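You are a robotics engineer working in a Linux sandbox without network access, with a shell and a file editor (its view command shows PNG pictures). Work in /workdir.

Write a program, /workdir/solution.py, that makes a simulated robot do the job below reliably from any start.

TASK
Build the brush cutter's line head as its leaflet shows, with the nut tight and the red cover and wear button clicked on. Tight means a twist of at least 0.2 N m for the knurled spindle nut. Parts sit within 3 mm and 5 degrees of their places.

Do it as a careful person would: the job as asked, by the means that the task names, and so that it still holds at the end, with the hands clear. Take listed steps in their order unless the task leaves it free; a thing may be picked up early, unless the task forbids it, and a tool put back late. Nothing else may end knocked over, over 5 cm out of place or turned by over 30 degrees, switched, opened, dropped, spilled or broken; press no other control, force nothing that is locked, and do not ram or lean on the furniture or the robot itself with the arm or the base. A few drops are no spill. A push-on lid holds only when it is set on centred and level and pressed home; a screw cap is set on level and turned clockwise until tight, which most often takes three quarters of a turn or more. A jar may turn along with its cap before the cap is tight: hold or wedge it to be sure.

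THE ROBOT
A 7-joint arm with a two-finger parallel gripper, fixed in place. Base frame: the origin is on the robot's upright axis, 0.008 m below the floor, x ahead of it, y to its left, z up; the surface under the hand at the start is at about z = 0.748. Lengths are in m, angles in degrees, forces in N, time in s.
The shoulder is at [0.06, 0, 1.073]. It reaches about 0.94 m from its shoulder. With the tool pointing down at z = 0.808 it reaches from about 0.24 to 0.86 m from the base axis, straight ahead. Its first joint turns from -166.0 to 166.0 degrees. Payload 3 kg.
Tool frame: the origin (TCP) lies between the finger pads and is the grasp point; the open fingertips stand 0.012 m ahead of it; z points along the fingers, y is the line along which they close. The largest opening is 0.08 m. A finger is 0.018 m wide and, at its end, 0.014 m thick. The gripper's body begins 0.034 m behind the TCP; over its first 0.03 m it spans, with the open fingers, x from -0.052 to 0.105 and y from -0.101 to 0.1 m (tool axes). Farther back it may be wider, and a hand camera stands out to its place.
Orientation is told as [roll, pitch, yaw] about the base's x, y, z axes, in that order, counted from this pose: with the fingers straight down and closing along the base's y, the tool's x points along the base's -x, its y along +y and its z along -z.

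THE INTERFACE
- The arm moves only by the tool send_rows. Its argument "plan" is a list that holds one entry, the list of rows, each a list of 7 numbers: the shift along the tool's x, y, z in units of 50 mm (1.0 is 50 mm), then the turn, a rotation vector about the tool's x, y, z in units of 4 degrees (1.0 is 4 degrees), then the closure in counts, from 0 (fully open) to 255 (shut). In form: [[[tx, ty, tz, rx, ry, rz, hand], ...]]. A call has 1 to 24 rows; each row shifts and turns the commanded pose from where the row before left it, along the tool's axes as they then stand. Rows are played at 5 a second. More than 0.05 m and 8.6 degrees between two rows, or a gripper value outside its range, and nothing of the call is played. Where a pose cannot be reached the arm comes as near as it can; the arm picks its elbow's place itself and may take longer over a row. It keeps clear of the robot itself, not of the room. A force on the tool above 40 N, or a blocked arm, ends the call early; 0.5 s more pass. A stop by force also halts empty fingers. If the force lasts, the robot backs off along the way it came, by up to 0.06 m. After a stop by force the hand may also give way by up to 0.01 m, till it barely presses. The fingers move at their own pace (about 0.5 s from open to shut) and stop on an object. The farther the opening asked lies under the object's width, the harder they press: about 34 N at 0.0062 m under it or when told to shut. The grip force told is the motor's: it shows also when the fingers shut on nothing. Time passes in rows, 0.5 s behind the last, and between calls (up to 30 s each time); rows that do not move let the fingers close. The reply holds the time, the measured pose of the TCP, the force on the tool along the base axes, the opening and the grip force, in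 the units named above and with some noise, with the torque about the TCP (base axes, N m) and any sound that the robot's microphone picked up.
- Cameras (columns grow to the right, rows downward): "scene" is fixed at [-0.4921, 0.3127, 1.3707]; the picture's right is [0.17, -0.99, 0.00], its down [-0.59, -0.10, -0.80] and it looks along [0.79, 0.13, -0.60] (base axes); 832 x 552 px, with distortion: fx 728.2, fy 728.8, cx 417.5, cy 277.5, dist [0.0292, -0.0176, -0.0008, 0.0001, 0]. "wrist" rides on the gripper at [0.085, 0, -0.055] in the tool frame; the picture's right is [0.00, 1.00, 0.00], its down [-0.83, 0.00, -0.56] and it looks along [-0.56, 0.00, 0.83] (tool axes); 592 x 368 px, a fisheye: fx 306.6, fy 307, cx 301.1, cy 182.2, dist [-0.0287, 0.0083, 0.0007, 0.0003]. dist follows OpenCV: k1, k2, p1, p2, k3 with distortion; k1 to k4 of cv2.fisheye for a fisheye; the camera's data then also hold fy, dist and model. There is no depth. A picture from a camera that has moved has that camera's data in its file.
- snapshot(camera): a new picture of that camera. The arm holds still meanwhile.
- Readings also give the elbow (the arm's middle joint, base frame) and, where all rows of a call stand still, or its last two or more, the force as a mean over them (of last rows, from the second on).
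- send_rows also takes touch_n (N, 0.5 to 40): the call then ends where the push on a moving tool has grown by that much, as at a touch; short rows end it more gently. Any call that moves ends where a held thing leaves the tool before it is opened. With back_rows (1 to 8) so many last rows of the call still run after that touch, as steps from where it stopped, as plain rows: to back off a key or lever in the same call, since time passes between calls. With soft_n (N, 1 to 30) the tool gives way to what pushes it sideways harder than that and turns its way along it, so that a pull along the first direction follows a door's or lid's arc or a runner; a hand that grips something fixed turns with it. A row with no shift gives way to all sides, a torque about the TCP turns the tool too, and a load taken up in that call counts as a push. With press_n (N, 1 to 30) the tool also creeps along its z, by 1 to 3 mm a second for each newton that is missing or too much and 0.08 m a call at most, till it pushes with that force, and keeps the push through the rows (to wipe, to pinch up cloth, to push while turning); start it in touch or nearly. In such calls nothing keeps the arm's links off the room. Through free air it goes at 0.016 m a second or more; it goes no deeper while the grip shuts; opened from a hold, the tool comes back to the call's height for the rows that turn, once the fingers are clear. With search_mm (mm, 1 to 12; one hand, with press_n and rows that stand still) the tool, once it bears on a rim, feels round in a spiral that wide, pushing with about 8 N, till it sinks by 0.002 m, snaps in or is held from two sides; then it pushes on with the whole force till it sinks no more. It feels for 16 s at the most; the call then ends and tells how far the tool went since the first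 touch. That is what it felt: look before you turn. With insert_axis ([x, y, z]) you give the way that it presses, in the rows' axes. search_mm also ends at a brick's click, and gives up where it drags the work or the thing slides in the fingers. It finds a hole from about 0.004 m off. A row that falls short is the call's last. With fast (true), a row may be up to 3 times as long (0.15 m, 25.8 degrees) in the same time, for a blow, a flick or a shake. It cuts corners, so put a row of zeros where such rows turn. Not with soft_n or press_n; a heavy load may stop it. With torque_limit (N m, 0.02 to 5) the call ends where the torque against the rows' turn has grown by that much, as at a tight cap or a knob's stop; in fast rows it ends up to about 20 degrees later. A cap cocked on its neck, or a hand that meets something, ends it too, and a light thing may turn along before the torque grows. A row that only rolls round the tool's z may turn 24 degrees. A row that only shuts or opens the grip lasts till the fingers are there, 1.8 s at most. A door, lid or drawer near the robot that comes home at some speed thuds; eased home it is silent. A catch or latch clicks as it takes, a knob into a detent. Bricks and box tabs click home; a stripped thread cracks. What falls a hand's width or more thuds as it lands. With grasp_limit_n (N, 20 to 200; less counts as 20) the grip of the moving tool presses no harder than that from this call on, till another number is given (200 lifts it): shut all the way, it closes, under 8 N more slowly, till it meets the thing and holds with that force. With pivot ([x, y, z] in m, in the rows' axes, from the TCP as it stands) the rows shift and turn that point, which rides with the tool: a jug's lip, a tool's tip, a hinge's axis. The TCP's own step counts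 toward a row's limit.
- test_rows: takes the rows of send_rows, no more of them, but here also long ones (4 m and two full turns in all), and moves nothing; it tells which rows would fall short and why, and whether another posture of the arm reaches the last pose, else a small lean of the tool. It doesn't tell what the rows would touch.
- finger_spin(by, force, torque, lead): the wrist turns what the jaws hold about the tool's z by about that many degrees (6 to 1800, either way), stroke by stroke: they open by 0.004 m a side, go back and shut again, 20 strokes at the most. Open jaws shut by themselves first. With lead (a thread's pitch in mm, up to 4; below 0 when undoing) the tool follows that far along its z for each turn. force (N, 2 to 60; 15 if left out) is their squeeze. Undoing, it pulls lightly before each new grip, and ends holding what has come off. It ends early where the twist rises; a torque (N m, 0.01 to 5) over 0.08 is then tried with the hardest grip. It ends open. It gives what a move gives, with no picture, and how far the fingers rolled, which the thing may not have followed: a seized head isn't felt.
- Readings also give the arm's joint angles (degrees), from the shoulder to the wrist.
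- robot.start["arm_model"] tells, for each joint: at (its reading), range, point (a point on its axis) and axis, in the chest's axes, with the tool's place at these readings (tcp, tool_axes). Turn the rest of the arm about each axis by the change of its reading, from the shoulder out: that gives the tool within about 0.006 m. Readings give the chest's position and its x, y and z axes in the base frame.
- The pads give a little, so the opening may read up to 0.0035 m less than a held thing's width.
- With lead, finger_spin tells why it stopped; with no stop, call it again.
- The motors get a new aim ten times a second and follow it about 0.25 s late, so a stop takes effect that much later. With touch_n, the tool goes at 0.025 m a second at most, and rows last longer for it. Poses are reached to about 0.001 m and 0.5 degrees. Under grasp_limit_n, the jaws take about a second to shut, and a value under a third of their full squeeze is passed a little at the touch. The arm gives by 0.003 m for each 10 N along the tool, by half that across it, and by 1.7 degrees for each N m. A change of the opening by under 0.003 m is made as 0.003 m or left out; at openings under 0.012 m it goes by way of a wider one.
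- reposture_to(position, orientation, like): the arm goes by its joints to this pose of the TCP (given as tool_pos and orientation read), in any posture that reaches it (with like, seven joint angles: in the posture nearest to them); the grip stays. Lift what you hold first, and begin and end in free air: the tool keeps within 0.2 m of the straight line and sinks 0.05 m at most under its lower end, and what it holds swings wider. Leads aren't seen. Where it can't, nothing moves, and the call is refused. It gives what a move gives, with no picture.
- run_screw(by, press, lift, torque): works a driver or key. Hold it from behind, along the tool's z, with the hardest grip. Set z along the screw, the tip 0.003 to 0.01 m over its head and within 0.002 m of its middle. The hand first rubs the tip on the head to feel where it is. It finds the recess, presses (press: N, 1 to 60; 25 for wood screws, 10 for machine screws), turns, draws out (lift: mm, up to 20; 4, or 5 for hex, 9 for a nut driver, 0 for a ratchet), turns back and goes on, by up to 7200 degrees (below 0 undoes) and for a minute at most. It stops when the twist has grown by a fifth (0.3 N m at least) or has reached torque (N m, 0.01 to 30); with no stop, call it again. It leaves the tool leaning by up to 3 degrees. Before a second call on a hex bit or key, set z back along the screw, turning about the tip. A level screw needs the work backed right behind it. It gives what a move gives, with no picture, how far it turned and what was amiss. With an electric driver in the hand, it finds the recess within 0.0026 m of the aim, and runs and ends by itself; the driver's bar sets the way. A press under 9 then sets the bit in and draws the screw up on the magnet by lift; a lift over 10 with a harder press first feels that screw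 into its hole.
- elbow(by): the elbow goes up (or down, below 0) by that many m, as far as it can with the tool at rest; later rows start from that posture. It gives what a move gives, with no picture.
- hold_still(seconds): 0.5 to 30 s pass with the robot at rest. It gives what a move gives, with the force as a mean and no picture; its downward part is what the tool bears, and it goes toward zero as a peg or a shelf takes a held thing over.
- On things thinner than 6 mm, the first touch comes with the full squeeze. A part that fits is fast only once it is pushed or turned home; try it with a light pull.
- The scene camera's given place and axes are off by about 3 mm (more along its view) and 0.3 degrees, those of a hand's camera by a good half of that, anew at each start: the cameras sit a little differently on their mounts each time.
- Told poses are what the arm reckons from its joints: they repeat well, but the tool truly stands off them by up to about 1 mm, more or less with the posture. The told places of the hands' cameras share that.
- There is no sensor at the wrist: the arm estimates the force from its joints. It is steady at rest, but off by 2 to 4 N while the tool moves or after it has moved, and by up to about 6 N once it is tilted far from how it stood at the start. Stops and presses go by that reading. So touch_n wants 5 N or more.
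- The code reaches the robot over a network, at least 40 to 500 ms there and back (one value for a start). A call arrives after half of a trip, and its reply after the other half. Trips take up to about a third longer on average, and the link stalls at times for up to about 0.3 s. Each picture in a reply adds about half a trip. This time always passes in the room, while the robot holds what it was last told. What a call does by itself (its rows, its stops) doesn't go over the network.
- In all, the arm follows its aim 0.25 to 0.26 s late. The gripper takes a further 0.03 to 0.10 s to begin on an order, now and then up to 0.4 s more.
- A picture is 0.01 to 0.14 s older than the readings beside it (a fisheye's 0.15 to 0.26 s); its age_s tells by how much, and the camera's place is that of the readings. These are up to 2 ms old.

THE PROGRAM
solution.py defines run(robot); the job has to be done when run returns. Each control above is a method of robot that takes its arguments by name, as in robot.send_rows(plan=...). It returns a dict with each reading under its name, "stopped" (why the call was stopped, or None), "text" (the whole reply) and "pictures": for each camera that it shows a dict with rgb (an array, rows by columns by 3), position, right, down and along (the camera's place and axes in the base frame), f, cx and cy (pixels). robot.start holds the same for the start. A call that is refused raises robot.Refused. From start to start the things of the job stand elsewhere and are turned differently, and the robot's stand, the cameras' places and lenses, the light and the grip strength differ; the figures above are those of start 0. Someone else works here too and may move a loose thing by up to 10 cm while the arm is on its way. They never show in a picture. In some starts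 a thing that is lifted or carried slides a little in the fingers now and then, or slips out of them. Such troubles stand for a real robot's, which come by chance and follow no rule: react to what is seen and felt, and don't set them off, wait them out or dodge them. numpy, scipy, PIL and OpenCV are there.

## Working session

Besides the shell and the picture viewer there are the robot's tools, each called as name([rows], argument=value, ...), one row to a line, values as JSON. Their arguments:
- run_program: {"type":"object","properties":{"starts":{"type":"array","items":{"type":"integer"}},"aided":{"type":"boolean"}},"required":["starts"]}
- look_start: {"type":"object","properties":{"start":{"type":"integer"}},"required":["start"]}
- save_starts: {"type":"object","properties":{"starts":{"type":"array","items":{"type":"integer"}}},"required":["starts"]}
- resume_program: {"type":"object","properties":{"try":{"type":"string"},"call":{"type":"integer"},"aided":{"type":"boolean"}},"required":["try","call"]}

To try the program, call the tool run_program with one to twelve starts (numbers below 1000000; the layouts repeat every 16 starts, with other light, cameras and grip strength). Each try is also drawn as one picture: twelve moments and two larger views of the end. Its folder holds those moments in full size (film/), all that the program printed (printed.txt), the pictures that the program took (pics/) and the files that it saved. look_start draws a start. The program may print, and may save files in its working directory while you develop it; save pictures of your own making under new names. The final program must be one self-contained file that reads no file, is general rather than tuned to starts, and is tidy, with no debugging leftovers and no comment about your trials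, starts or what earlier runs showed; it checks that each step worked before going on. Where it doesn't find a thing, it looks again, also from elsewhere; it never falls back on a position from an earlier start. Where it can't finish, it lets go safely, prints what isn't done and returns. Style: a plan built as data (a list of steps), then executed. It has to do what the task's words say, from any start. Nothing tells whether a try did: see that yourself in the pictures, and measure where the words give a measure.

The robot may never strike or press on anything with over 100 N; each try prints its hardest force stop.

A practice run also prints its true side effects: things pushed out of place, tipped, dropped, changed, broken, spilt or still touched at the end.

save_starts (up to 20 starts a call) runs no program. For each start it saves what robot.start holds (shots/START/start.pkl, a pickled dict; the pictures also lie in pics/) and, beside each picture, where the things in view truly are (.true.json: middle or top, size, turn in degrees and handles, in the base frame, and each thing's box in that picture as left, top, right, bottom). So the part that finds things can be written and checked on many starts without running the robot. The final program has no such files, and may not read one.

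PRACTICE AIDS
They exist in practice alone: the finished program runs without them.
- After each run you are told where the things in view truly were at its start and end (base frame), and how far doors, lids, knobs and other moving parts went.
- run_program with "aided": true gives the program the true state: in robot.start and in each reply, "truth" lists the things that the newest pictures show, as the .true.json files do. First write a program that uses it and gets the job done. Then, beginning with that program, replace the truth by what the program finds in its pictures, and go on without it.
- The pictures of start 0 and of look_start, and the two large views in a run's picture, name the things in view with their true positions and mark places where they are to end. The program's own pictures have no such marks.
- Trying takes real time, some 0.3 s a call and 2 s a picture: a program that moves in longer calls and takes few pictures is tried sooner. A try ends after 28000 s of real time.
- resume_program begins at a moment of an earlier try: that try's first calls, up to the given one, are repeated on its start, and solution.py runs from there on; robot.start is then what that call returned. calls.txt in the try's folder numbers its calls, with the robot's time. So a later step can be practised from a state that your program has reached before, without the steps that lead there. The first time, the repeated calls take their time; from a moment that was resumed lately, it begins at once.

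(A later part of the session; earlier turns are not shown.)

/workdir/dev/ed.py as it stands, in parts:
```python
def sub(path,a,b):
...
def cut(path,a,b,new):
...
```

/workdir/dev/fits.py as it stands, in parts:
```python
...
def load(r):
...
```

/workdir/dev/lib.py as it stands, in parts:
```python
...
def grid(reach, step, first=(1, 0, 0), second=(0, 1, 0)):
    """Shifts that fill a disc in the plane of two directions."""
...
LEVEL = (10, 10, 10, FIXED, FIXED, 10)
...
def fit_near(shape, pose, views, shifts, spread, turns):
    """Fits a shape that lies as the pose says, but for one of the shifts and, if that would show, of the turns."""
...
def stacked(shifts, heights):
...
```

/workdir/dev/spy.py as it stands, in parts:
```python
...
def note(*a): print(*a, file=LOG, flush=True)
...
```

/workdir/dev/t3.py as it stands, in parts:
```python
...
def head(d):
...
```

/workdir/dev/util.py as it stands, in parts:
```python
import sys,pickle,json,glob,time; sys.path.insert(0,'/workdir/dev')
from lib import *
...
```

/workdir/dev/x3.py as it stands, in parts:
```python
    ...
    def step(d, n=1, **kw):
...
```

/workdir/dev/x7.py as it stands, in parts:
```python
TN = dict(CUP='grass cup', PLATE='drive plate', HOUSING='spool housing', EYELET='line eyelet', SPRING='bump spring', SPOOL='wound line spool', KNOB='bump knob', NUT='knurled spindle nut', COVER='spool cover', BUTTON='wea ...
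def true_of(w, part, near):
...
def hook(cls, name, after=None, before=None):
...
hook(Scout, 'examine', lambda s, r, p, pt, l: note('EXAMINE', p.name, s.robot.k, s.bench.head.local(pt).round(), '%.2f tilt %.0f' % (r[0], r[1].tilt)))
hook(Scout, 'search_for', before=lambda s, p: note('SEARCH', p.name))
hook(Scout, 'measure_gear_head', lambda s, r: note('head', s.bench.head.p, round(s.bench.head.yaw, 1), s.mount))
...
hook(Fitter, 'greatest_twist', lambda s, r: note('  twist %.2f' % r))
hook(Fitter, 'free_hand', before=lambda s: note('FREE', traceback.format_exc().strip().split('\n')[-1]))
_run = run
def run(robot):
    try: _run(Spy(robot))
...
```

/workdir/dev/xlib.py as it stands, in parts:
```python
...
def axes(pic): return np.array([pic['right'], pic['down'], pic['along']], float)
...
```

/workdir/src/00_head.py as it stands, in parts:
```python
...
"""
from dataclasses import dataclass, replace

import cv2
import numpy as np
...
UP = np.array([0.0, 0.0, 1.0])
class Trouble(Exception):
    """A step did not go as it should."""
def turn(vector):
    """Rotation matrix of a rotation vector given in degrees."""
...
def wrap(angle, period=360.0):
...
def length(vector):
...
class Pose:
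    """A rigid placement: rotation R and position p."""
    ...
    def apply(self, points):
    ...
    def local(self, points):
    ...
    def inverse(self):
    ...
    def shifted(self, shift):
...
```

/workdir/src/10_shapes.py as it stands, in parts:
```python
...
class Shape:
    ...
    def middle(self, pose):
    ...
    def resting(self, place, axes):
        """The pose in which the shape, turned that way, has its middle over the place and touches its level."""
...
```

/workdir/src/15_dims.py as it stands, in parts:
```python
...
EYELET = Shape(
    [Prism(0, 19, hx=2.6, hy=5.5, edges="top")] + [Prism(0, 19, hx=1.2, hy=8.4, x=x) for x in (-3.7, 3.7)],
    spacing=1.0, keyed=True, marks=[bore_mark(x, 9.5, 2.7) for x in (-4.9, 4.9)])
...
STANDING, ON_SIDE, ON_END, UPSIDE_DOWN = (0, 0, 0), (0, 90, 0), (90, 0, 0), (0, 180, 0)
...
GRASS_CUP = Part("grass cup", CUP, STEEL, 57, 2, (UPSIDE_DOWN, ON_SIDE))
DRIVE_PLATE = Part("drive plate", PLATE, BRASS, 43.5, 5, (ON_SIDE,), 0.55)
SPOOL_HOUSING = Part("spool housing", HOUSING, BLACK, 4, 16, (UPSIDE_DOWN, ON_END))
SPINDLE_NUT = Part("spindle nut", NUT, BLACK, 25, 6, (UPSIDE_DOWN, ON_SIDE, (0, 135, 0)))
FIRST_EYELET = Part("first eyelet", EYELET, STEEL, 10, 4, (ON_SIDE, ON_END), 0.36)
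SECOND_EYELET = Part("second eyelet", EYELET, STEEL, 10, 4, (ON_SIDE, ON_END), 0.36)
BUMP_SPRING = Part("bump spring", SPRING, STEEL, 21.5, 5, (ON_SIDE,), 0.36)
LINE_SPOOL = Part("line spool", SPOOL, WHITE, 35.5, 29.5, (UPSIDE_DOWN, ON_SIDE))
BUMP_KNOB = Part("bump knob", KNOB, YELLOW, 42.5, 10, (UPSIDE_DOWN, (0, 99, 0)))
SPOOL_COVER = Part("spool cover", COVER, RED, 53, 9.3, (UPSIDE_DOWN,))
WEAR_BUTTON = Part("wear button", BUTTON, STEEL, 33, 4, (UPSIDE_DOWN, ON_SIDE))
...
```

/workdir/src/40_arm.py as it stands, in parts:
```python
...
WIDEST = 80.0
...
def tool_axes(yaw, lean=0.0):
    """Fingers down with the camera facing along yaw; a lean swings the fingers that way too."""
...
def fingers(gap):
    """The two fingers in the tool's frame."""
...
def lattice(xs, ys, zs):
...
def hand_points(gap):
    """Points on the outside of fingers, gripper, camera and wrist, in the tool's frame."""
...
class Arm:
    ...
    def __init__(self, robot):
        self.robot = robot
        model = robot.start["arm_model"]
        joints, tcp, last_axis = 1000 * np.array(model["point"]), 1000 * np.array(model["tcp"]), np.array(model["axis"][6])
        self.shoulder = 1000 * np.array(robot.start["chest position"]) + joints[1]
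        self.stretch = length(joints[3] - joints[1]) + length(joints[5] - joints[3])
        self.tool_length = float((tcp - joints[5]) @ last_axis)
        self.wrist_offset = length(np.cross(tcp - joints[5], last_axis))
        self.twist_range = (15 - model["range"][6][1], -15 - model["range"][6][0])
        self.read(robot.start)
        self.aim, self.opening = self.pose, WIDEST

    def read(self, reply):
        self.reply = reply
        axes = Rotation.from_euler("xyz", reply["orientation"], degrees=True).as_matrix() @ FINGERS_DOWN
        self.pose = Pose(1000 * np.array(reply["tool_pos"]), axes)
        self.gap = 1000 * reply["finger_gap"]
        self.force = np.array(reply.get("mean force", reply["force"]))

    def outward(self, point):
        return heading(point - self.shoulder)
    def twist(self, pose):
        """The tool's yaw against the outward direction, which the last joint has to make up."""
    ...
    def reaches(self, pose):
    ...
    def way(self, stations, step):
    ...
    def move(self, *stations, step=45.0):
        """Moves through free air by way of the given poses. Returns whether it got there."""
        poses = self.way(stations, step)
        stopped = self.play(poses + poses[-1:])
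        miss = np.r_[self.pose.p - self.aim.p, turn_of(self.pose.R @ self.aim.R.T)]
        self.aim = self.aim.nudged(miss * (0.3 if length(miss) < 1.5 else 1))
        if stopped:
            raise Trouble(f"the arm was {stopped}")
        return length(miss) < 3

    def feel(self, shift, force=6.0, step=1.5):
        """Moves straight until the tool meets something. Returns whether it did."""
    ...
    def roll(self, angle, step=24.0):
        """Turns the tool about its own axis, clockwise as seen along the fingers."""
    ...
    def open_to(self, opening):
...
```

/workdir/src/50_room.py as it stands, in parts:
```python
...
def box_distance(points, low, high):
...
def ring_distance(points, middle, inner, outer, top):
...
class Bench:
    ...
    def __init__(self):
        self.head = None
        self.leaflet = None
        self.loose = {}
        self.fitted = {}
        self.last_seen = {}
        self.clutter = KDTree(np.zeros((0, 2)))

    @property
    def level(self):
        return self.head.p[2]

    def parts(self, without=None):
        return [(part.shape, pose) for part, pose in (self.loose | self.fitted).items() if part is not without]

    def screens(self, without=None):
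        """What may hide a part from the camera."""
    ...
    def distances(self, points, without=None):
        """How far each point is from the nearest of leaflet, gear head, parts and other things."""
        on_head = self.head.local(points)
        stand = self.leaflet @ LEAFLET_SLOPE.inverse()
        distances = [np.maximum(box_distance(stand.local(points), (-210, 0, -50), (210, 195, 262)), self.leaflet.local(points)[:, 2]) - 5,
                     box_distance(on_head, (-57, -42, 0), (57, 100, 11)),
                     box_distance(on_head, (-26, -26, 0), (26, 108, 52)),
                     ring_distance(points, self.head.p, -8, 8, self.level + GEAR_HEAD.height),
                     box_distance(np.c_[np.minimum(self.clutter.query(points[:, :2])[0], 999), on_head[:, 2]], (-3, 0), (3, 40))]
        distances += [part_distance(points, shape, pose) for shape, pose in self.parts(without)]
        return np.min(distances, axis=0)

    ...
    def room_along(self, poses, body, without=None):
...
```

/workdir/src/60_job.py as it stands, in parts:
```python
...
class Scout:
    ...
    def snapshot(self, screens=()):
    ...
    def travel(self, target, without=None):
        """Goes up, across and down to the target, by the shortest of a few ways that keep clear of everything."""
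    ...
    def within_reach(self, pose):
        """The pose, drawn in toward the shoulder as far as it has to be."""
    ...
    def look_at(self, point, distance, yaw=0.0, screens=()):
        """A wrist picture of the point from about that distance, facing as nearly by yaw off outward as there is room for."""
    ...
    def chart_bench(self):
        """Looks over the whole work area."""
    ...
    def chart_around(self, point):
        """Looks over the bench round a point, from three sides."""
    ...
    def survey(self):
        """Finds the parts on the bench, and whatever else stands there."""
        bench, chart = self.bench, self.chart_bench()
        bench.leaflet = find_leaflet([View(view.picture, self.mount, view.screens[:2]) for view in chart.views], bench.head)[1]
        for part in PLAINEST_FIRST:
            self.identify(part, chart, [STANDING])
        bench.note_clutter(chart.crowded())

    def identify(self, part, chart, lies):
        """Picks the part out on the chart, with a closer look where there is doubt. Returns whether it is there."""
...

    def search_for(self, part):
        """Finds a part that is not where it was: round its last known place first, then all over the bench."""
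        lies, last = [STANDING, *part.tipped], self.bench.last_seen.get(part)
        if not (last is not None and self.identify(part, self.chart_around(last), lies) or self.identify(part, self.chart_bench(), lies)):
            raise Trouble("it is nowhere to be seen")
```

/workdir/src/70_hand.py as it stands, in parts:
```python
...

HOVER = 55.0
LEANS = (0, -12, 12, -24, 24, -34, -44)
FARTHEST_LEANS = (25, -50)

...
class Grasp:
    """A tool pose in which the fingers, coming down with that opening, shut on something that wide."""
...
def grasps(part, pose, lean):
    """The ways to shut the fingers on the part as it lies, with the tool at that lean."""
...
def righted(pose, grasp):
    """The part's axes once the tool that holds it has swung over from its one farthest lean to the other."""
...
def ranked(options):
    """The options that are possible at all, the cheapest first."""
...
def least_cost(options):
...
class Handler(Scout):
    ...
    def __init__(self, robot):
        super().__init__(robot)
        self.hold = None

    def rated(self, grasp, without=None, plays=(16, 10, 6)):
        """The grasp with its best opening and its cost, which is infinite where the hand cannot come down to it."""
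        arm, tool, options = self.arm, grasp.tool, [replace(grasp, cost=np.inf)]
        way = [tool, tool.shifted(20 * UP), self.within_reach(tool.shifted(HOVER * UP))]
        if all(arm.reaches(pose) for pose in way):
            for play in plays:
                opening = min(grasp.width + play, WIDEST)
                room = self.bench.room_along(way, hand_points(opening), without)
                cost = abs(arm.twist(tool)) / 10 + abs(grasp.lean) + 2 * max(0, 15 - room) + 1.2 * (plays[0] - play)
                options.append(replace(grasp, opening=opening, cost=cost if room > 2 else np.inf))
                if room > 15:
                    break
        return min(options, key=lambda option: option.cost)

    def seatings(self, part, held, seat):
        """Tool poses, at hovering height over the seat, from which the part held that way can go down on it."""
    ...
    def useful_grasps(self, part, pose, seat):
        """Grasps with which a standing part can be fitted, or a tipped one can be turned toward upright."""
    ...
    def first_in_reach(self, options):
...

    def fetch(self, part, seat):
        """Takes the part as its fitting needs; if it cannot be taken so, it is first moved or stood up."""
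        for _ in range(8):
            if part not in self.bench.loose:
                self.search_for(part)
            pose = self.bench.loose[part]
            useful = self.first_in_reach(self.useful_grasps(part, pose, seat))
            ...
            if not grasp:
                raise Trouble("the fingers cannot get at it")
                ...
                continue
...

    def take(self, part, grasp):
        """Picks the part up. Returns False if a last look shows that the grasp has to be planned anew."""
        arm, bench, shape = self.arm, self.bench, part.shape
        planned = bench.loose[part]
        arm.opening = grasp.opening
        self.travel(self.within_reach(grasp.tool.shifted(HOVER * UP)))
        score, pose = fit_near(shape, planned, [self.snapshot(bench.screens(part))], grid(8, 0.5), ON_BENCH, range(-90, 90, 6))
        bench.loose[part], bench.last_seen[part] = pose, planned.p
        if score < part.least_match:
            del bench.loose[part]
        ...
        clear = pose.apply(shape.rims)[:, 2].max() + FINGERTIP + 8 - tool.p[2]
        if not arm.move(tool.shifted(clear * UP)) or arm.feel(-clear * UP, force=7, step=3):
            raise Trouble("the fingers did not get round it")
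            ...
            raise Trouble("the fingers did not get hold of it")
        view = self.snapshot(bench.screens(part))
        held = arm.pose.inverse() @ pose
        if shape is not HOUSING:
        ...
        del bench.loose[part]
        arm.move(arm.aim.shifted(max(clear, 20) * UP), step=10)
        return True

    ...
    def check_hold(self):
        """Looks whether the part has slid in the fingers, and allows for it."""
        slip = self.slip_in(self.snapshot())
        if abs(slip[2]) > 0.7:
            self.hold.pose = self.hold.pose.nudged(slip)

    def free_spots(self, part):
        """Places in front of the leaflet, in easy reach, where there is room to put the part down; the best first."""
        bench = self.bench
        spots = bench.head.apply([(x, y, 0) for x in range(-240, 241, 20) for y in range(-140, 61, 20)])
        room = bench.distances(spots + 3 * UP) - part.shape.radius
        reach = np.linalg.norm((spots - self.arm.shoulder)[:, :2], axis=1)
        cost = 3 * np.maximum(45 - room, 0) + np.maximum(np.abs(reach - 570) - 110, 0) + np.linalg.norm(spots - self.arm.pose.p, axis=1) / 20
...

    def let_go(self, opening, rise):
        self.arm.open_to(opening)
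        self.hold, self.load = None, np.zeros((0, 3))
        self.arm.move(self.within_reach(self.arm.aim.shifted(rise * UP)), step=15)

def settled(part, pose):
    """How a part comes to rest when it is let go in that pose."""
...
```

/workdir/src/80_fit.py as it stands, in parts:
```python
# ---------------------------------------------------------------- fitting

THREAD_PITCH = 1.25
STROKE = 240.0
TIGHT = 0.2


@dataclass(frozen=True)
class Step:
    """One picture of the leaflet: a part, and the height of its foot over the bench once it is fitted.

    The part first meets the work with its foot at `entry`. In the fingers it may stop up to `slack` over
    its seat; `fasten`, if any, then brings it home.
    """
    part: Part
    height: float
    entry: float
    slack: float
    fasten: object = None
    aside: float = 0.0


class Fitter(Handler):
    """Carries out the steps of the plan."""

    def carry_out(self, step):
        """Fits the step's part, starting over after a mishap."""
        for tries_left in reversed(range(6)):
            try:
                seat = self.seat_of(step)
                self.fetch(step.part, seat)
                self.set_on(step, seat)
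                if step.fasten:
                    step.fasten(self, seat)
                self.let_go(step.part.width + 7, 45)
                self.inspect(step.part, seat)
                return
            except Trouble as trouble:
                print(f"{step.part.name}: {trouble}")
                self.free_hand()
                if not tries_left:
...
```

```bash
cd /workdir/dev && cat > /tmp/e2.py <<'EOF'
import sys; sys.path.insert(0,'/workdir/dev')
from ed import *
sub('src/00_head.py','from dataclasses import dataclass, replace\n','from dataclasses import dataclass, replace\nfrom itertools import takewhile\n')
# arm: sounds
sub('src/40_arm.py','''        self.read(robot.start)
        self.aim''','''        self.clicked = False
        self.read(robot.start)
        self.aim''')
sub('src/40_arm.py','''        self.force = np.array(reply.get("mean force", reply["force"]))
''','''        self.force = np.array(reply.get("mean force", reply["force"]))
        self.clicked |= any("heard" in line and ("click" in line or "snap" in line) for line in reply["text"].splitlines())
''')
sub('src/40_arm.py','''raise Trouble(f"the arm was {stopped}")''','''raise Trouble("the arm met something on its way")''')
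# room
sub('src/50_room.py','''                     box_distance(on_head, (-26, -26, 0), (26, 108, 52)),
''','''                     box_distance(on_head, (-25, 0, 0), (25, 108, 50)),
                     ring_distance(points, self.head.p, -25, 25, self.level + 50),
''')
sub('src/50_room.py','''    def parts(self, without=None):''','''    def inner_places(self):
        """A grid of places in front of the leaflet, well within the area on which the parts are laid out."""
        return self.head.apply(lattice(range(-240, 241, 20), range(-160, 81, 20), 0))

    def parts(self, without=None):''')
# hand
sub('src/70_hand.py','HOVER = 55.0\n','HOVER = 55.0\nCARRYING_HEIGHT = 44.0\n')
sub('src/70_hand.py','''        self.hold = None

    def rated''','''        self.hold = None
        self.failed_grasps = []

    def rated''')
sub('src/70_hand.py','''            for play in plays:
''','''            failures = sum(length(tool.p - other.p) < 15 and length(tool.R - other.R) < 0.6 for other in self.failed_grasps)
            for play in plays:
''')
sub('src/70_hand.py','''+ 1.2 * (plays[0] - play)
''','''+ 1.2 * (plays[0] - play) + 60 * failures
''')
sub('src/70_hand.py','cost=cost if room > 2 else np.inf','cost=cost if room > 2 and failures < 2 else np.inf')
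cut('src/70_hand.py','    def fetch(self','    def take(self','''    def any_grasp(self, part, pose):
        grasp = self.first_in_reach(ranked(self.rated(grasp, part) for lean in LEANS for grasp in grasps(part, pose, lean)))
        if not grasp:
            raise Trouble("the fingers cannot get at it")
        return grasp

    def fetch(self, part, seat):
        """Takes the part as its fitting needs; if it cannot be taken so, it is first moved or stood up."""
        for _ in range(8):
            pose = self.locate(part)
            useful = self.first_in_reach(self.useful_grasps(part, pose, seat))
            if not self.take(part, useful or self.any_grasp(part, pose)):
                continue
            if pose.tilt > 30:
                self.put_down(righted(pose, useful) if useful else settled(part, pose).R, seat)
            elif useful:
                return
            else:
                self.put_down(np.eye(3), seat)
        raise Trouble("it could not be taken the right way")

''')
sub('src/70_hand.py','''"""Picks the part up. Returns False''','''"""Shuts the fingers on the part. Returns False''')
sub('src/70_hand.py','''        arm.opening = grasp.opening
        self.travel(self.within_reach(grasp.tool.shifted(HOVER * UP)))
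''','''        arm.opening = grasp.opening
        self.failed_grasps.append(grasp.tool)
        self.travel(self.within_reach(grasp.tool.shifted(HOVER * UP)))
        self.failed_grasps.pop()
''')
sub('src/70_hand.py','''        if not arm.move(tool.shifted''','''        self.failed_grasps.append(tool)
        if not arm.move(tool.shifted''')
sub('src/70_hand.py','''        view = self.snapshot(bench.screens(part))
        held =''','''        self.failed_grasps.clear()
        view = self.snapshot(bench.screens(part))
        held =''')
sub('src/70_hand.py','''        arm.move(arm.aim.shifted(max(clear, 20) * UP), step=10)
''','')
sub('src/70_hand.py','abs(slip[2]) > 0.7','abs(slip[2]) > 1.2')
cut('src/70_hand.py','    def free_spots','    def let_go','''    def clearest_bend(self, start, end, radius):
        """The place by way of which a thing gets from start to end with the least beneath it."""
        bends = np.vstack([self.bench.inner_places(), (start + end) / 2])
        tracks = np.concatenate([np.linspace(start, bends, 25), np.linspace(bends, end, 25)])
        tracks[..., 2] = self.bench.level + 3
        room = self.bench.distances(tracks.reshape(-1, 3)).reshape(tracks.shape[:2]) - radius
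        strides = np.linalg.norm(np.diff(tracks, axis=0), axis=2)
        return bends[(strides * (1 + 5 * np.clip(1 - room[1:] / 25, 0, 1.5))).sum(axis=0).argmin()]

    def carry(self, target):
        """Takes the held part to the target: low over the free bench at first, and up only near the gear head."""
        arm, bench, held, shape = self.arm, self.bench, self.hold.pose, self.hold.part.shape
        body = np.vstack([hand_points(arm.gap), self.load])
        first, last = (tool.shifted(UP * (bench.level + CARRYING_HEIGHT - shape.lowest(tool @ held))) for tool in (arm.aim, target))
        start, end = (shape.middle(tool @ held) for tool in (first, last))
        bend = last.shifted((self.clearest_bend(start, end, shape.radius) - end) * (1, 1, 0))
        wanted = min(4, bench.room_along([first], body) - 1)

        def is_clear(tool):
            off_spindle = length((shape.middle(tool @ held) - bench.head.p)[:2]) - shape.radius
            return arm.reaches(tool) and bench.room_along([tool], body) > wanted and (off_spindle > 65 or length(end - bench.head.p) > 100)

        if first.p[2] > arm.aim.p[2] and wanted > 0:
            arm.move(self.within_reach(first), step=12)
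            if arm.play(list(takewhile(is_clear, arm.way([bend, last], 22)))):
                raise Trouble("the arm met something on its way")
        self.travel(target)

    def free_spots(self, part):
        """Places in easy reach and away from the gear head where there is room to put the part down; the best first."""
        bench, spots = self.bench, self.bench.inner_places()
        spots = spots[np.linalg.norm(spots - bench.head.p, axis=1) > 165]
        room = bench.distances(spots + 3 * UP) - part.shape.radius
        reach = np.linalg.norm((spots - self.arm.shoulder)[:, :2], axis=1)
        cost = 3 * np.maximum(45 - room, 0) + np.maximum(np.abs(reach - 570) - 110, 0) + np.linalg.norm(spots - self.arm.pose.p, axis=1) / 20
        return [spots[i] for i in np.argsort(cost)[:60] if room[i] > 8]

    def put_down(self, axes, seat=None):
        """Puts the held part on a free spot, tilted as the axes say; with a seat, so that it can be taken usefully."""
        arm, part = self.arm, self.hold.part
        shape, to_tool = part.shape, self.hold.pose.inverse()
        for spot in self.free_spots(part):
            poses = [shape.resting(spot, turn(UP * yaw) @ axes) for yaw in range(0, 360, 20)]
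            options = ranked(self.rated(Grasp(pose @ to_tool, arm.gap)) for pose in poses)
            for option in options if seat and (shape is EYELET or axes[2, 2] < 0.8) else ():
                option.cost += least_cost(self.useful_grasps(part, settled(part, option.tool @ self.hold.pose), seat))
            release = self.first_in_reach(ranked(options))
            if release:
                break
        else:
            raise Trouble("there is no room to put it down")
        pose = release.tool @ self.hold.pose
        self.carry(release.tool.shifted(CARRYING_HEIGHT * UP))
        arm.feel(-(CARRYING_HEIGHT - 14) * UP, force=6, step=4) or arm.feel(-19 * UP, force=5, step=1)
        self.let_go(release.opening, 30)
        self.bench.loose[part] = settled(part, pose)

''')
cut('src/60_job.py','    def search_for',None,'''    def locate(self, part):
        """The part's pose. If that is not known, it is sought round its last known place, then all over the bench."""
        bench, lies = self.bench, [STANDING, *part.tipped]
        if part not in bench.loose and part in bench.last_seen:
            self.identify(part, self.chart_around(bench.last_seen[part]), lies)
        if part not in bench.loose and not self.identify(part, self.chart_bench(), lies):
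            raise Trouble("it is nowhere to be seen")
        return bench.loose[part]


''')
sub('src/60_job.py','''        bench, chart = self.bench, self.chart_bench()
''','''        bench = self.bench
        bench.forget_loose()
        chart = self.chart_bench()
''')
sub('src/60_job.py','''            self.identify(part, chart, [STANDING])
''','''            if part not in bench.fitted:
                self.identify(part, chart, [STANDING])
''')
sub('src/50_room.py','''        self.loose = {}
        self.fitted = {}
        self.last_seen = {}
        self.clutter = KDTree(np.zeros((0, 2)))
''','''        self.fitted = {}
        self.last_seen = {}
        self.forget_loose()

    def forget_loose(self):
        self.loose, self.clutter = {}, KDTree(np.zeros((0, 2)))
''')
open('/workdir/src/80_fit.py','w').write('''# ---------------------------------------------------------------- fitting

THREAD_PITCH = 1.25
STROKE = 240.0
TIGHT = 0.2


@dataclass(frozen=True)
class Fitting:
    """One picture of the leaflet: a part, and the height of its foot over the bench once it is fitted.

    The part first meets the work with its foot at `entry`. In the fingers it may stop up to `slack` over
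    its seat; `fasten`, if any, then brings it home. An eyelet's seat lies `aside` of the spindle.
    """
    part: Part
    height: float
    entry: float
    slack: float
    fasten: object = None
    aside: float = 0.0


class Fitter(Handler):
    """Puts the parts on the gear head."""

    def seat_of(self, fitting):
        """The eyelets' seats go with the housing, which has some play on the spindle."""
        bench = self.bench
        base = bench.fitted.get(SPOOL_HOUSING, bench.head) if fitting.aside else bench.head
        return Pose([*base.apply((fitting.aside, 0, 0))[:2], bench.level + fitting.height], base.R)

    def make_room(self, fittings):
        """Moves aside those parts near the gear head that the growing line head would keep the hand from."""
        bench = self.bench
        for count, fitting in enumerate(fittings):
            part, seat = fitting.part, self.seat_of(fitting)
            for _ in range(4):
                if part in bench.loose and self.would_be_blocked(part, seat, fittings[:count]):
                    if self.take(part, self.any_grasp(part, bench.loose[part])):
                        self.put_down(np.eye(3), seat)

    def would_be_blocked(self, part, seat, earlier):
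        bench, pose = self.bench, self.bench.loose[part]
        if length(pose.p - bench.head.p) > 165 or not earlier:
            return False
        loose, fitted = bench.loose, bench.fitted
        bench.fitted = fitted | {fitting.part: self.seat_of(fitting) for fitting in earlier}
        cost = least_cost(self.useful_grasps(part, pose, seat))
        bench.loose, bench.fitted = loose, fitted
        return cost > 45

    def fit(self, fitting):
        """Fetches the part, sets it on, fastens it and looks whether it sits right."""
        part, seat = fitting.part, self.seat_of(fitting)
        last_seen = self.bench.last_seen.get(part)
        if part not in self.bench.loose and last_seen is not None and length((last_seen - seat.p)[:2]) < 25:
            self.look_on_seat(fitting)
        self.fetch(part, seat)
        self.set_on(fitting, seat)
        if fitting.fasten:
            fitting.fasten(self, seat)
        self.let_go(part.width + 7, 45)
        self.check(fitting)

    def height_over(self, seat):
        return (self.arm.pose @ self.hold.pose).p[2] - seat.p[2]

    def over_seat(self, seat, height):
        options = self.seatings(self.hold.part, self.hold.pose, seat)
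        if not options:
            raise Trouble("it sits in the fingers so that it cannot be fitted")
        return options[0].tool.shifted((height - HOVER) * UP)

    def set_on(self, fitting, seat):
        """Lowers the held part on its seat; where it lands on a rim, the hand feels round for the way in."""
        arm, lead = self.arm, fitting.entry - fitting.height
        if fitting.fasten and length((arm.pose @ self.hold.pose).p - seat.p) < min(fitting.slack, 6):
            return
        arm.clicked = False
        self.carry(self.over_seat(seat, lead + 18))
        self.check_hold()
        arm.move(self.over_seat(seat, lead + 4))
        arm.feel(-(lead + 8) * UP)
        for _ in range(2):
            if self.height_over(seat) > fitting.slack:
                arm.play([arm.aim] * 2, press_n=9, search_mm=4)
        if self.height_over(seat) > fitting.slack:
            raise Trouble("it does not go down on its seat")

    def screw_down(self, seat):
        """Runs the nut down the stud, stroke by stroke, until the wrist feels that it is tight."""
        arm, to_go = self.arm, max(self.height_over(seat), 0)
        strokes = int(np.ceil(to_go / THREAD_PITCH * 360 / STROKE))
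        level, lowest = arm.pose.p[2] - 0.8, arm.pose.p[2] - to_go
        axis = (arm.pose @ self.hold.pose).p[:2]
        self.forget_hold()
        for stroke in range(strokes + 6):
            arm.open_to(SPINDLE_NUT.width + 7)
            arm.roll(arm.twist(arm.aim) - STROKE / 2 - 20)
            arm.move(Pose([*axis, max(level, lowest)], tool_axes(arm.outward(seat.p) + STROKE / 2 + 20)))
            if stroke >= strokes and self.greatest_twist() > TIGHT:
                return
            arm.open_to(0)
            arm.roll(arm.twist(arm.aim) + STROKE / 2 - 20)
            level -= THREAD_PITCH * STROKE / 360
        raise Trouble("it does not get tight")

    def greatest_twist(self):
        """Turns slowly, first with open fingers and then gripping. Returns the most twist that gripping added, in N m."""
        arm, twists = self.arm, []
        for count in range(34):
            if count == 12:
                arm.open_to(0)
            arm.roll(2)
            twists.append(arm.reply["ft_torque"][2])
        return np.convolve(twists[12:], np.ones(4) / 4, "valid").max() - np.mean(twists[2:12])

    def press_home(self, seat):
        """Presses straight down until the part has clicked."""
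        arm = self.arm
        for _ in range(3):
            arm.play([arm.aim] * 15, press_n=30)
            arm.move(arm.pose)
            if arm.clicked:
                return
        raise Trouble("it does not click")

    def push_home(self, seat):
        """Lets go of the button and presses it in with the shut fingers."""
        arm = self.arm
        self.let_go(WEAR_BUTTON.width + 8, 22)
        arm.open_to(0)
        arm.feel(-20 * UP)
        self.press_home(seat)
        arm.move(arm.aim.shifted(10 * UP))

    def look_on_seat(self, fitting):
        """Looks from two sides for the part on or over its seat. Returns its pose, or None."""
        bench, part, seat = self.bench, fitting.part, self.seat_of(fitting)
        self.arm.opening = WIDEST
        views = [self.look_at(part.shape.middle(seat), 150, yaw, bench.screens(part)) for yaw in (45, -45)]
        shifts = stacked(grid(3, 0.5), np.arange(-2, fitting.entry - fitting.height + 2))
        score, pose = fit_near(part.shape, seat, views, shifts, LEVEL, range(-12, 13, 2))
        bench.fitted.pop(part, None)
        if score > part.least_match:
            bench.loose[part] = pose
        return bench.loose.get(part)

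    def check(self, fitting):
        """Makes sure that the part is seen to sit on its seat."""
        seat, pose = self.seat_of(fitting), self.look_on_seat(fitting)
        if not pose:
            raise Trouble("it is not to be seen on its seat")
        if length(pose.p - seat.p) > 2.8 or abs(wrap(pose.yaw - seat.yaw)) > 4.5:
            raise Trouble("it does not sit right")
        self.bench.fitted[fitting.part] = self.bench.loose.pop(fitting.part)

    def free_hand(self):
        """Puts down what the fingers still hold, and lifts them clear."""
        arm, hold = self.arm, self.hold
        if hold and arm.opening == 0 and arm.gap > 2:
            try:
                arm.move(self.within_reach(arm.aim.shifted(45 * UP)), step=10)
                self.put_down(settled(hold.part, arm.pose @ hold.pose).R)
                return
            except Trouble as trouble:
                print(f"Putting down the {hold.part.name}: {trouble}.")
        self.let_go(arm.gap + 6, 45)


# ---------------------------------------------------------------- the plan

@dataclass(frozen=True)
class Step:
    words: str
    action: object
    arguments: tuple = ()
    tries: int = 2


LEAFLET_ORDER = [
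    Fitting(GRASS_CUP, height=50, entry=81, slack=1.7),
    Fitting(DRIVE_PLATE, height=53, entry=81, slack=10),
    Fitting(SPOOL_HOUSING, height=64.5, entry=81, slack=2.5),
    Fitting(SPINDLE_NUT, height=69, entry=101, slack=9.8, fasten=Fitter.screw_down),
    Fitting(FIRST_EYELET, height=80.5, entry=101, slack=5, aside=-44.25),
    Fitting(SECOND_EYELET, height=80.5, entry=101, slack=5, aside=44.25),
    Fitting(BUMP_SPRING, height=84, entry=101, slack=2.5),
    Fitting(LINE_SPOOL, height=69, entry=107, slack=3),
    Fitting(BUMP_KNOB, height=97, entry=107, slack=3),
    Fitting(SPOOL_COVER, height=95, entry=125, slack=4.5, fasten=Fitter.press_home),
    Fitting(WEAR_BUTTON, height=119, entry=125, slack=4.5, fasten=Fitter.push_home),
]


def build_plan():
    fits = [Step(f"fit the {fitting.part.name}", Fitter.fit, (fitting,), tries=7) for fitting in LEAFLET_ORDER]
    return [
        Step("find the gear head", Fitter.sight_gear_head),
        Step("measure the gear head", Fitter.measure_gear_head),
        Step("find the parts", Fitter.survey),
        *fits[:2],
        Step("make room round the gear head", Fitter.make_room, (LEAFLET_ORDER[2:],), tries=4),
        *fits[2:4],
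        Step("check the housing under the tight nut", Fitter.check, (LEAFLET_ORDER[2],)),
        *fits[4:],
    ]


def carry_out(fitter, step):
    """Does the step, starting it over after a mishap. Returns whether it is done."""
    for attempt in range(step.tries):
        try:
            if attempt:
                fitter.free_hand()
            if attempt and attempt % 2 == 0:
                fitter.survey()
            step.action(fitter, *step.arguments)
            return True
        except (Trouble, fitter.robot.Refused) as trouble:
            print(f"Trying to {step.words}: {trouble}.")
    return False


def run(robot):
    fitter, plan = Fitter(robot), build_plan()
    while plan and carry_out(fitter, plan[0]):
        plan.pop(0)
    carry_out(fitter, Step("take the hand clear", Fitter.free_hand))
    print(f"Not done: {', '.join(step.words for step in plan)}." if plan else "The line head is built.")
''')
sub('src/70_hand.py','''    def let_go(self, opening, rise):
        self.arm.open_to(opening)
        self.hold, self.load = None, np.zeros((0, 3))
''','''    def forget_hold(self):
        if self.hold:
            self.bench.last_seen[self.hold.part] = self.hold.part.shape.middle(self.arm.pose @ self.hold.pose)
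        self.hold, self.load = None, np.zeros((0, 3))

    def let_go(self, opening, rise):
        self.forget_hold()
        self.arm.open_to(opening)
''')
sub('dev/x7.py',"hook(Scout, 'search_for', before=lambda s, p: note('SEARCH', p.name))","""def _loc(s, p):
    if p not in s.bench.loose: note('SEARCH', p.name)
hook(Scout, 'locate', before=_loc)
def _seat(s, r, f):
    seat = s.seat_of(f); F = FITS[-1]; pose = Pose(F['p'], F['R']); t = true_of(s, f.part, f.part.shape.middle(seat))
    note('INSPECT', f.part.name, '%.2f' % F['score'], seat.local(pose.p), round(wrap(pose.yaw - seat.yaw), 1), 'true', t and (seat.local(np.array(t['centre']) * 1000 - UP * f.part.shape.height / 2).round(1), t['tilt']))
hook(Fitter, 'look_on_seat', _seat)
def _around(s, r, pt):
    for t in s.robot.truth or []:
        if t['name'] in TN.values():
            c = np.array(t['centre']) * 1000
            if all(length(sh.middle(p) - c) > 5 for sh, p in s.bench.parts()): note('  UNKNOWN', t['name'], s.bench.head.local(c).round(), 'tilt', t['tilt'], 'pic', s.robot.k)
hook(Scout, 'chart_around', _around)
def _free(s):
    if s.hold and s.arm.gap < 2: note('DROP', s.hold.part.name, s.bench.head.local((s.arm.pose @ s.hold.pose).p).round())
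hook(Fitter, 'free_hand', before=_free)
_print = print
def print(*a, **k):
    _print(*a, **k)
    if 'file' not in k: note('SAY', *a)""")
sub('dev/x7.py',"hook(Fitter, 'free_hand', before=lambda s: note('FREE', traceback.format_exc().strip().split('\\n')[-1]))\n","")
EOF
python3 /tmp/e2.py && cd .. && sh mk.sh dev/x7.py && python3 - <<'EOF'
import pickle
d=pickle.load(open('/workdir/shots/0/start.pkl','rb')); print(d.keys()); print(d['text'][:600])
EOF
head -c 1200 shots/0/pics/000_scene.true.json; ls shots/0 shots/0/pics; cat dev/t9.py | head -30
```

```text
dict_keys(['stopped', 'text', 'clock', 'tool_pos', 'orientation', 'force', 'ft_torque', 'finger_gap', 'gripper_force', 'joint angles', 'elbow', 'chest position', 'chest axes', 'pictures', 'arm_model'])
clock: 0.0
tool_pos: [0.0834, 0.5086, 1.1182]
orientation: [0.0, 0.0, 0.1]
force: [0.0, 0.0, 0.0]
ft_torque: [0.0, 0.0, 0.0]
finger_gap: 0.0801
gripper_force: 0.0
joint angles: [66.7, -9.0, 19.6, 121.2, 3.2, 67.3, 84.8]
elbow: [0.045, 0.036, 1.3972]
chest position: [-0.0001, 0.0001, 1.0732]
chest axes: [[1.0, 0.0, 0.0], [0.0, 1.0, 0.0], [0.0, 0.0, 1.0]]
{"time_s": 0.0, "things": [{"name": "grass cup", "centre": [0.238, 0.379, 0.754], "size": [0.058, 0.058, 0.012], "yaw": 17.0, "tilt": 0, "foot_top_z": [0.748, 0.76], "box": [440, 298, 485, 333]}, {"name": "drive plate", "centre": [-0.03, 0.656, 0.754], "size": [0.044, 0.044, 0.012], "yaw": 68.0, "tilt": 0, "foot_top_z": [0.748, 0.76], "box": [154, 427, 199, 467]}, {"name": "spool housing", "centre": [0.02, 0.451, 0.766], "size": [0.092, 0.098, 0.036], "yaw": 132.0, "tilt": 0, "foot_top_z": [0.748, 0.784], "box": [326, 384, 418, 476]}, {"name": "line eyelet", "centre": [0.388, 0.59, 0.758], "size": [0.01, 0.017, 0.019], "yaw": 94.0, "tilt": 0, "foot_top_z": [0.748, 0.767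], "box": [331, 227, 341, 243]}, {"name": "line eyelet", "centre": [0.095, 0.751, 0.758], "size": [0.01, 0.017, 0.019], "yaw": -101.0, "tilt": 0, "foot_top_z": [0.748, 0.767], "box": [137, 344, 155, 365]}, {"name": "bump spring", "centre": [0.432, 0.425, 0.759], "size": [0.023, 0.023, 0.021], "yaw": -51.0, "tilt": 0, "foot_top_z": [0.748, 0.769], "box": [441, 220, 455, 237]}, {"name": "wound line spool", "centre": [0.355, 0.468, 0.767], "size": [0.064, 0.064, 0.038], "yaw": -177.0, "tilt": 0, "foot_top_z": [0.748, 0.shots/0:
pics
start.pkl

shots/0/pics:
000_scene.json
000_scene.png
000_scene.true.json
000_wrist.json
000_wrist.png
000_wrist.true.json
from util import *
T=[]
for path in sys.argv[1:]:
    s=int(path.split('start')[1]); b,V=survey(path)
    for v in V: v.screens.append((GEAR_HEAD,b.head))
    ch=Chart(V,b.head,*WORK_AREA)
    x,y=np.meshgrid(np.arange(-430,482,1.5),np.arange(360,-330,-1.5))
    P=b.head.apply(np.stack([x,y,0*x],-1)); best=np.zeros(x.shape); im=np.zeros(x.shape+(3,),np.uint8)
    for v in V:
        w=v.shows(v.project(P),6)/np.linalg.norm(P-v.pose.p,axis=2)
        k=w>best; best[k]=w[k]; im[k]=sample(v.rgb,v.project(P))[k]
    T.append(np.vstack([im[...,::-1],cv2.cvtColor(cv2.resize((ch.detail[::-1]*255).astype('uint8'),im.shape[1::-1]),cv2.COLOR_GRAY2BGR)]))
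montage(T,3)
```

run_program(starts=[1,2,3,4,5,6], aided=true)

```text
start 1: the program ran to its end; ended at 277 s after 133 calls; force stops 0; side effects: none; picture: runs/015_start1/film.png
truly, at the start (base frame, m): grass cup middle [0.359, 0.21, 0.749], turned 140.0 degrees; drive plate middle [0.312, 0.525, 0.749], turned 10.0 degrees; spool housing middle [0.448, 0.439, 0.761], turned -27.0 degrees; line eyelet middle [0.38, 0.509, 0.752], turned -26.0 degrees; line eyelet middle [0.474, 0.187, 0.752], turned -139.0 degrees; bump spring middle [0.548, 0.022, 0.753], turned 152.0 degrees; wound line spool middle [0.599, 0.132, 0.762], turned -33.0 degrees; bump knob middle [0.688, 0.033, 0.757], turned 11.0 degrees; knurled spindle nut middle [0.254, 0.298, 0.754], turned 54.0 degrees; spool cover middle [0.775, 0.141, 0.753], turned -144.0 degrees; wear button middle [0.553, 0.407, 0.75], turned -36.0 degrees; line head leaflet middle [0.682, 0.486, 0.875], turned -40.0 degrees
truly, at the end (base frame, m): grass cup middle [0.496, 0.278, 0.799], turned 127.0 degrees; drive plate middle [0.497, 0.278, 0.802], turned -42.0 degrees; spool housing middle [0.448, 0.439, 0.761], turned -27.0 degrees; line eyelet middle [0.38, 0.509, 0.752], turned -26.0 degrees; line eyelet middle [0.47, 0.127, 0.752], turned -146.0 degrees; bump spring middle [0.548, 0.022, 0.753], turned 152.0 degrees; wound line spool middle [0.599, 0.132, 0.762], turned -33.0 degrees; bump knob middle [0.688, 0.033, 0.757], turned 11.0 degrees; knurled spindle nut middle [0.254, 0.298, 0.754], turned 54.0 degrees; spool cover middle [0.775, 0.141, 0.753], turned -144.0 degrees; wear button middle [0.553, 0.407, 0.75], turned -36.0 degrees; line head leaflet middle [0.682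, 0.486, 0.875], turned -40.0 degrees
Trying to make room round the gear head: the fingers cannot get at it.
Trying to make room round the gear head: the fingers cannot get at it.
Trying to make room round the gear head: the fingers cannot get at it.
Trying to make room round the gear head: the fingers cannot get at it.
Not done: make room round the gear head, fit the spool housing, fit the spindle nut, check the housing under the tight nut, fit the first eyelet, fit the second eyelet, fit the bump spring, fit the line spool, fit the bump knob, fit the spool cover, fit the wear button.

start 2: the program ran to its end; ended at 594 s after 340 calls; force stops 1, the hardest at 40 N; side effects: none; picture: runs/015_start2/film.png
truly, at the start (base frame, m): grass cup middle [0.35, 0.378, 0.743], turned 124.0 degrees; drive plate middle [0.121, 0.699, 0.743], turned 139.0 degrees; spool housing middle [0.049, 0.5, 0.755], turned -21.0 degrees; line eyelet middle [0.167, 0.621, 0.747], turned 43.0 degrees; line eyelet middle [0.158, 0.491, 0.747], turned 3.0 degrees; bump spring middle [0.465, 0.534, 0.748], turned -39.0 degrees; wound line spool middle [0.355, 0.491, 0.756], turned -135.0 degrees; bump knob middle [0.232, 0.489, 0.751], turned 21.0 degrees; knurled spindle nut middle [0.263, 0.415, 0.748], turned -14.0 degrees; spool cover middle [0.62, 0.584, 0.747], turned 160.0 degrees; wear button middle [0.509, 0.467, 0.745], turned 28.0 degrees
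truly, at the end (base frame, m): grass cup middle [0.327, 0.577, 0.793], turned 149.0 degrees; spool housing middle [0.327, 0.578, 0.82], turned -2.0 degrees; line eyelet middle [0.252, 0.584, 0.747], turned 8.0 degrees; line eyelet middle [0.158, 0.491, 0.747], turned 3.0 degrees; bump spring middle [0.465, 0.534, 0.748], turned -39.0 degrees; wound line spool middle [0.385, 0.418, 0.756], turned -135.0 degrees; bump knob middle [0.232, 0.489, 0.751], turned 21.0 degrees; knurled spindle nut middle [0.326, 0.578, 0.817], turned -6.0 degrees; spool cover middle [0.62, 0.584, 0.747], turned 160.0 degrees; wear button middle [0.509, 0.467, 0.745], turned 28.0 degrees; line head leaflet middle [0.408, 0.812, 0.87], turned -8.0 degrees
Trying to fit the grass cup: it slipped out of the fingers.
Trying to fit the first eyelet: it slipped out of the fingers.
Trying to fit the first eyelet: the fingers cannot get at it.
Trying to fit the first eyelet: the fingers cannot get at it.
Trying to fit the first eyelet: the fingers cannot get at it.
Trying to fit the first eyelet: the fingers cannot get at it.
Trying to fit the first eyelet: the fingers cannot get at it.
Trying to fit the first eyelet: the fingers cannot get at it.
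Not done: fit the first eyelet, fit the second eyelet, fit the bump spring, fit the line spool, fit the bump knob, fit the spool cover, fit the wear button.

start 3: the program ran to its end; ended at 295 s after 152 calls; force stops 0; side effects: none; picture: runs/015_start3/film.png
truly, at the start (base frame, m): grass cup middle [0.448, 0.401, 0.742], turned 44.0 degrees; drive plate middle [0.387, 0.232, 0.742], turned 156.0 degrees; spool housing middle [0.278, 0.398, 0.754], turned -118.0 degrees; line eyelet middle [0.639, 0.415, 0.746], turned -159.0 degrees; line eyelet middle [0.482, 0.707, 0.746], turned 128.0 degrees; bump spring middle [0.645, 0.325, 0.747], turned -160.0 degrees; wound line spool middle [0.485, 0.261, 0.755], turned -108.0 degrees; bump knob middle [0.571, 0.105, 0.75], turned -52.0 degrees; knurled spindle nut middle [0.409, 0.577, 0.747], turned -12.0 degrees; spool cover middle [0.77, 0.16, 0.746], turned -34.0 degrees; wear button middle [0.658, 0.255, 0.744], turned 159.0 degrees; base gasket middle [0.747, -0.015, 0.752], turned -41.0 degrees
truly, at the end (base frame, m): grass cup middle [0.516, 0.345, 0.792], turned 123.0 degrees; drive plate middle [0.515, 0.344, 0.795], turned 139.0 degrees; spool housing middle [0.278, 0.398, 0.754], turned -118.0 degrees; line eyelet middle [0.639, 0.415, 0.746], turned -159.0 degrees; line eyelet middle [0.482, 0.707, 0.746], turned 128.0 degrees; bump spring middle [0.645, 0.325, 0.747], turned -160.0 degrees; wound line spool middle [0.485, 0.261, 0.755], turned -108.0 degrees; knurled spindle nut middle [0.471, 0.627, 0.747], turned 8.0 degrees; wear button middle [0.658, 0.255, 0.744], turned 159.0 degrees; line head leaflet middle [0.743, 0.503, 0.869], turned -44.0 degrees
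Trying to fit the drive plate: it slipped out of the fingers.
Trying to make room round the gear head: the fingers cannot get at it.
Trying to make room round the gear head: the fingers cannot get at it.
Trying to make room round the gear head: the fingers cannot get at it.
Trying to make room round the gear head: the fingers cannot get at it.
Not done: make room round the gear head, fit the spool housing, fit the spindle nut, check the housing under the tight nut, fit the first eyelet, fit the second eyelet, fit the bump spring, fit the line spool, fit the bump knob, fit the spool cover, fit the wear button.

start 4: the program ran to its end; ended at 926 s after 502 calls; force stops 0; side effects: none; picture: runs/015_start4/film.png
truly, at the start (base frame, m): grass cup middle [0.487, 0.174, 0.75], turned -179.0 degrees; drive plate middle [0.279, 0.356, 0.749], turned -85.0 degrees; spool housing middle [0.412, 0.446, 0.761], turned -104.0 degrees; line eyelet middle [0.527, 0.474, 0.753], turned -59.0 degrees; line eyelet middle [0.471, 0.551, 0.753], turned 159.0 degrees; bump spring middle [0.426, 0.293, 0.754], turned 97.0 degrees; wound line spool middle [0.613, 0.164, 0.763], turned 66.0 degrees; bump knob middle [0.737, 0.279, 0.757], turned -157.0 degrees; knurled spindle nut middle [0.437, 0.602, 0.755], turned 138.0 degrees; spool cover middle [0.83, 0.17, 0.754], turned -158.0 degrees; wear button middle [0.505, 0.273, 0.751], turned 122.0 degrees
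truly, at the end (base frame, m): spool housing middle [0.564, 0.314, 0.827], turned 140.0 degrees; line eyelet middle [0.53, 0.342, 0.834], turned -40.0 degrees; bump knob middle [0.565, 0.315, 0.854], turned -147.0 degrees; spool cover middle [0.564, 0.314, 0.849], turned -139.0 degrees; wear button middle [0.565, 0.315, 0.87], turned 92.0 degrees; line head leaflet middle [0.784, 0.479, 0.876], turned -42.0 degrees
Trying to fit the first eyelet: it does not go down on its seat.
Trying to fit the first eyelet: it does not go down on its seat.
Trying to fit the first eyelet: it slipped out of the fingers.
Trying to fit the first eyelet: it does not go down on its seat.
The line head is built.

start 5: the program ran to its end; ended at 780 s after 406 calls; force stops 0; side effects: none; picture: runs/015_start5/film.png
truly, at the start (base frame, m): grass cup middle [0.341, 0.344, 0.75], turned 157.0 degrees; drive plate middle [0.5, 0.57, 0.749], turned 41.0 degrees; spool housing middle [0.432, 0.403, 0.761], turned -137.0 degrees; line eyelet middle [0.68, 0.122, 0.753], turned 82.0 degrees; line eyelet middle [0.517, 0.195, 0.753], turned 62.0 degrees; bump spring middle [0.633, -0.025, 0.754], turned 108.0 degrees; wound line spool middle [0.596, 0.148, 0.763], turned -146.0 degrees; bump knob middle [0.443, 0.152, 0.757], turned 146.0 degrees; knurled spindle nut middle [0.455, 0.291, 0.755], turned -145.0 degrees; spool cover middle [0.719, 0.021, 0.754], turned -151.0 degrees; wear button middle [0.662, 0.205, 0.751], turned 73.0 degrees; line head leaflet middle [0.751, 0.449, 0.876], turned -52.0 degrees
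truly, at the end (base frame, m): spool housing middle [0.56, 0.253, 0.827], turned 135.0 degrees; line eyelet middle [0.591, 0.221, 0.834], turned 135.0 degrees; line eyelet middle [0.53, 0.284, 0.834], turned 135.0 degrees; bump knob middle [0.561, 0.253, 0.854], turned 149.0 degrees; spool cover middle [0.56, 0.253, 0.849], turned -156.0 degrees; wear button middle [0.561, 0.253, 0.87], turned -23.0 degrees; line head leaflet middle [0.751, 0.449, 0.876], turned -52.0 degrees
Trying to fit the second eyelet: it does not go down on its seat.
Trying to fit the spool cover: the fingers did not get round it.
The line head is built.

start 6: the program ran to its end; ended at 380 s after 186 calls; force stops 0; side effects: none; picture: runs/015_start6/film.png
truly, at the start (base frame, m): grass cup middle [0.455, 0.18, 0.737], turned -143.0 degrees; drive plate middle [0.416, 0.334, 0.737], turned -23.0 degrees; spool housing middle [0.481, 0.438, 0.749], turned -162.0 degrees; line eyelet middle [0.752, 0.313, 0.741], turned -114.0 degrees; line eyelet middle [0.312, 0.395, 0.741], turned -73.0 degrees; bump spring middle [0.524, 0.145, 0.742], turned 103.0 degrees; wound line spool middle [0.747, 0.166, 0.75], turned 137.0 degrees; bump knob middle [0.568, 0.094, 0.745], turned -38.0 degrees; knurled spindle nut middle [0.568, 0.376, 0.742], turned -171.0 degrees; spool cover middle [0.78, 0.024, 0.741], turned -149.0 degrees; wear button middle [0.498, 0.261, 0.739], turned -36.0 degrees
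truly, at the end (base frame, m): grass cup middle [0.602, 0.265, 0.787], turned -132.0 degrees; drive plate middle [0.602, 0.265, 0.79], turned -49.0 degrees; spool housing middle [0.481, 0.438, 0.749], turned -162.0 degrees; line eyelet middle [0.752, 0.313, 0.741], turned -114.0 degrees; line eyelet middle [0.312, 0.395, 0.741], turned -73.0 degrees; bump spring middle [0.524, 0.145, 0.742], turned 103.0 degrees; wound line spool middle [0.747, 0.166, 0.75], turned 137.0 degrees; bump knob middle [0.622, 0.013, 0.745], turned -38.0 degrees; knurled spindle nut middle [0.568, 0.376, 0.742], turned -171.0 degrees; spool cover middle [0.78, 0.024, 0.741], turned -149.0 degrees; wear button middle [0.498, 0.261, 0.739], turned -36.0 degrees; line head leaflet middle [0.797, 0.476, 0.864], turned -55.0 degrees
Trying to fit the drive plate: it does not sit right.
Trying to fit the drive plate: the fingers cannot get at it.
Trying to fit the drive plate: the fingers cannot get at it.
Trying to fit the drive plate: the fingers cannot get at it.
Trying to fit the drive plate: the fingers cannot get at it.
Trying to fit the drive plate: the fingers cannot get at it.
Trying to fit the drive plate: the fingers cannot get at it.
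Not done: fit the drive plate, make room round the gear head, fit the spool housing, fit the spindle nut, check the housing under the tight nut, fit the first eyelet, fit the second eyelet, fit the bump spring, fit the line spool, fit the bump knob, fit the spool cover, fit the wear button.
```

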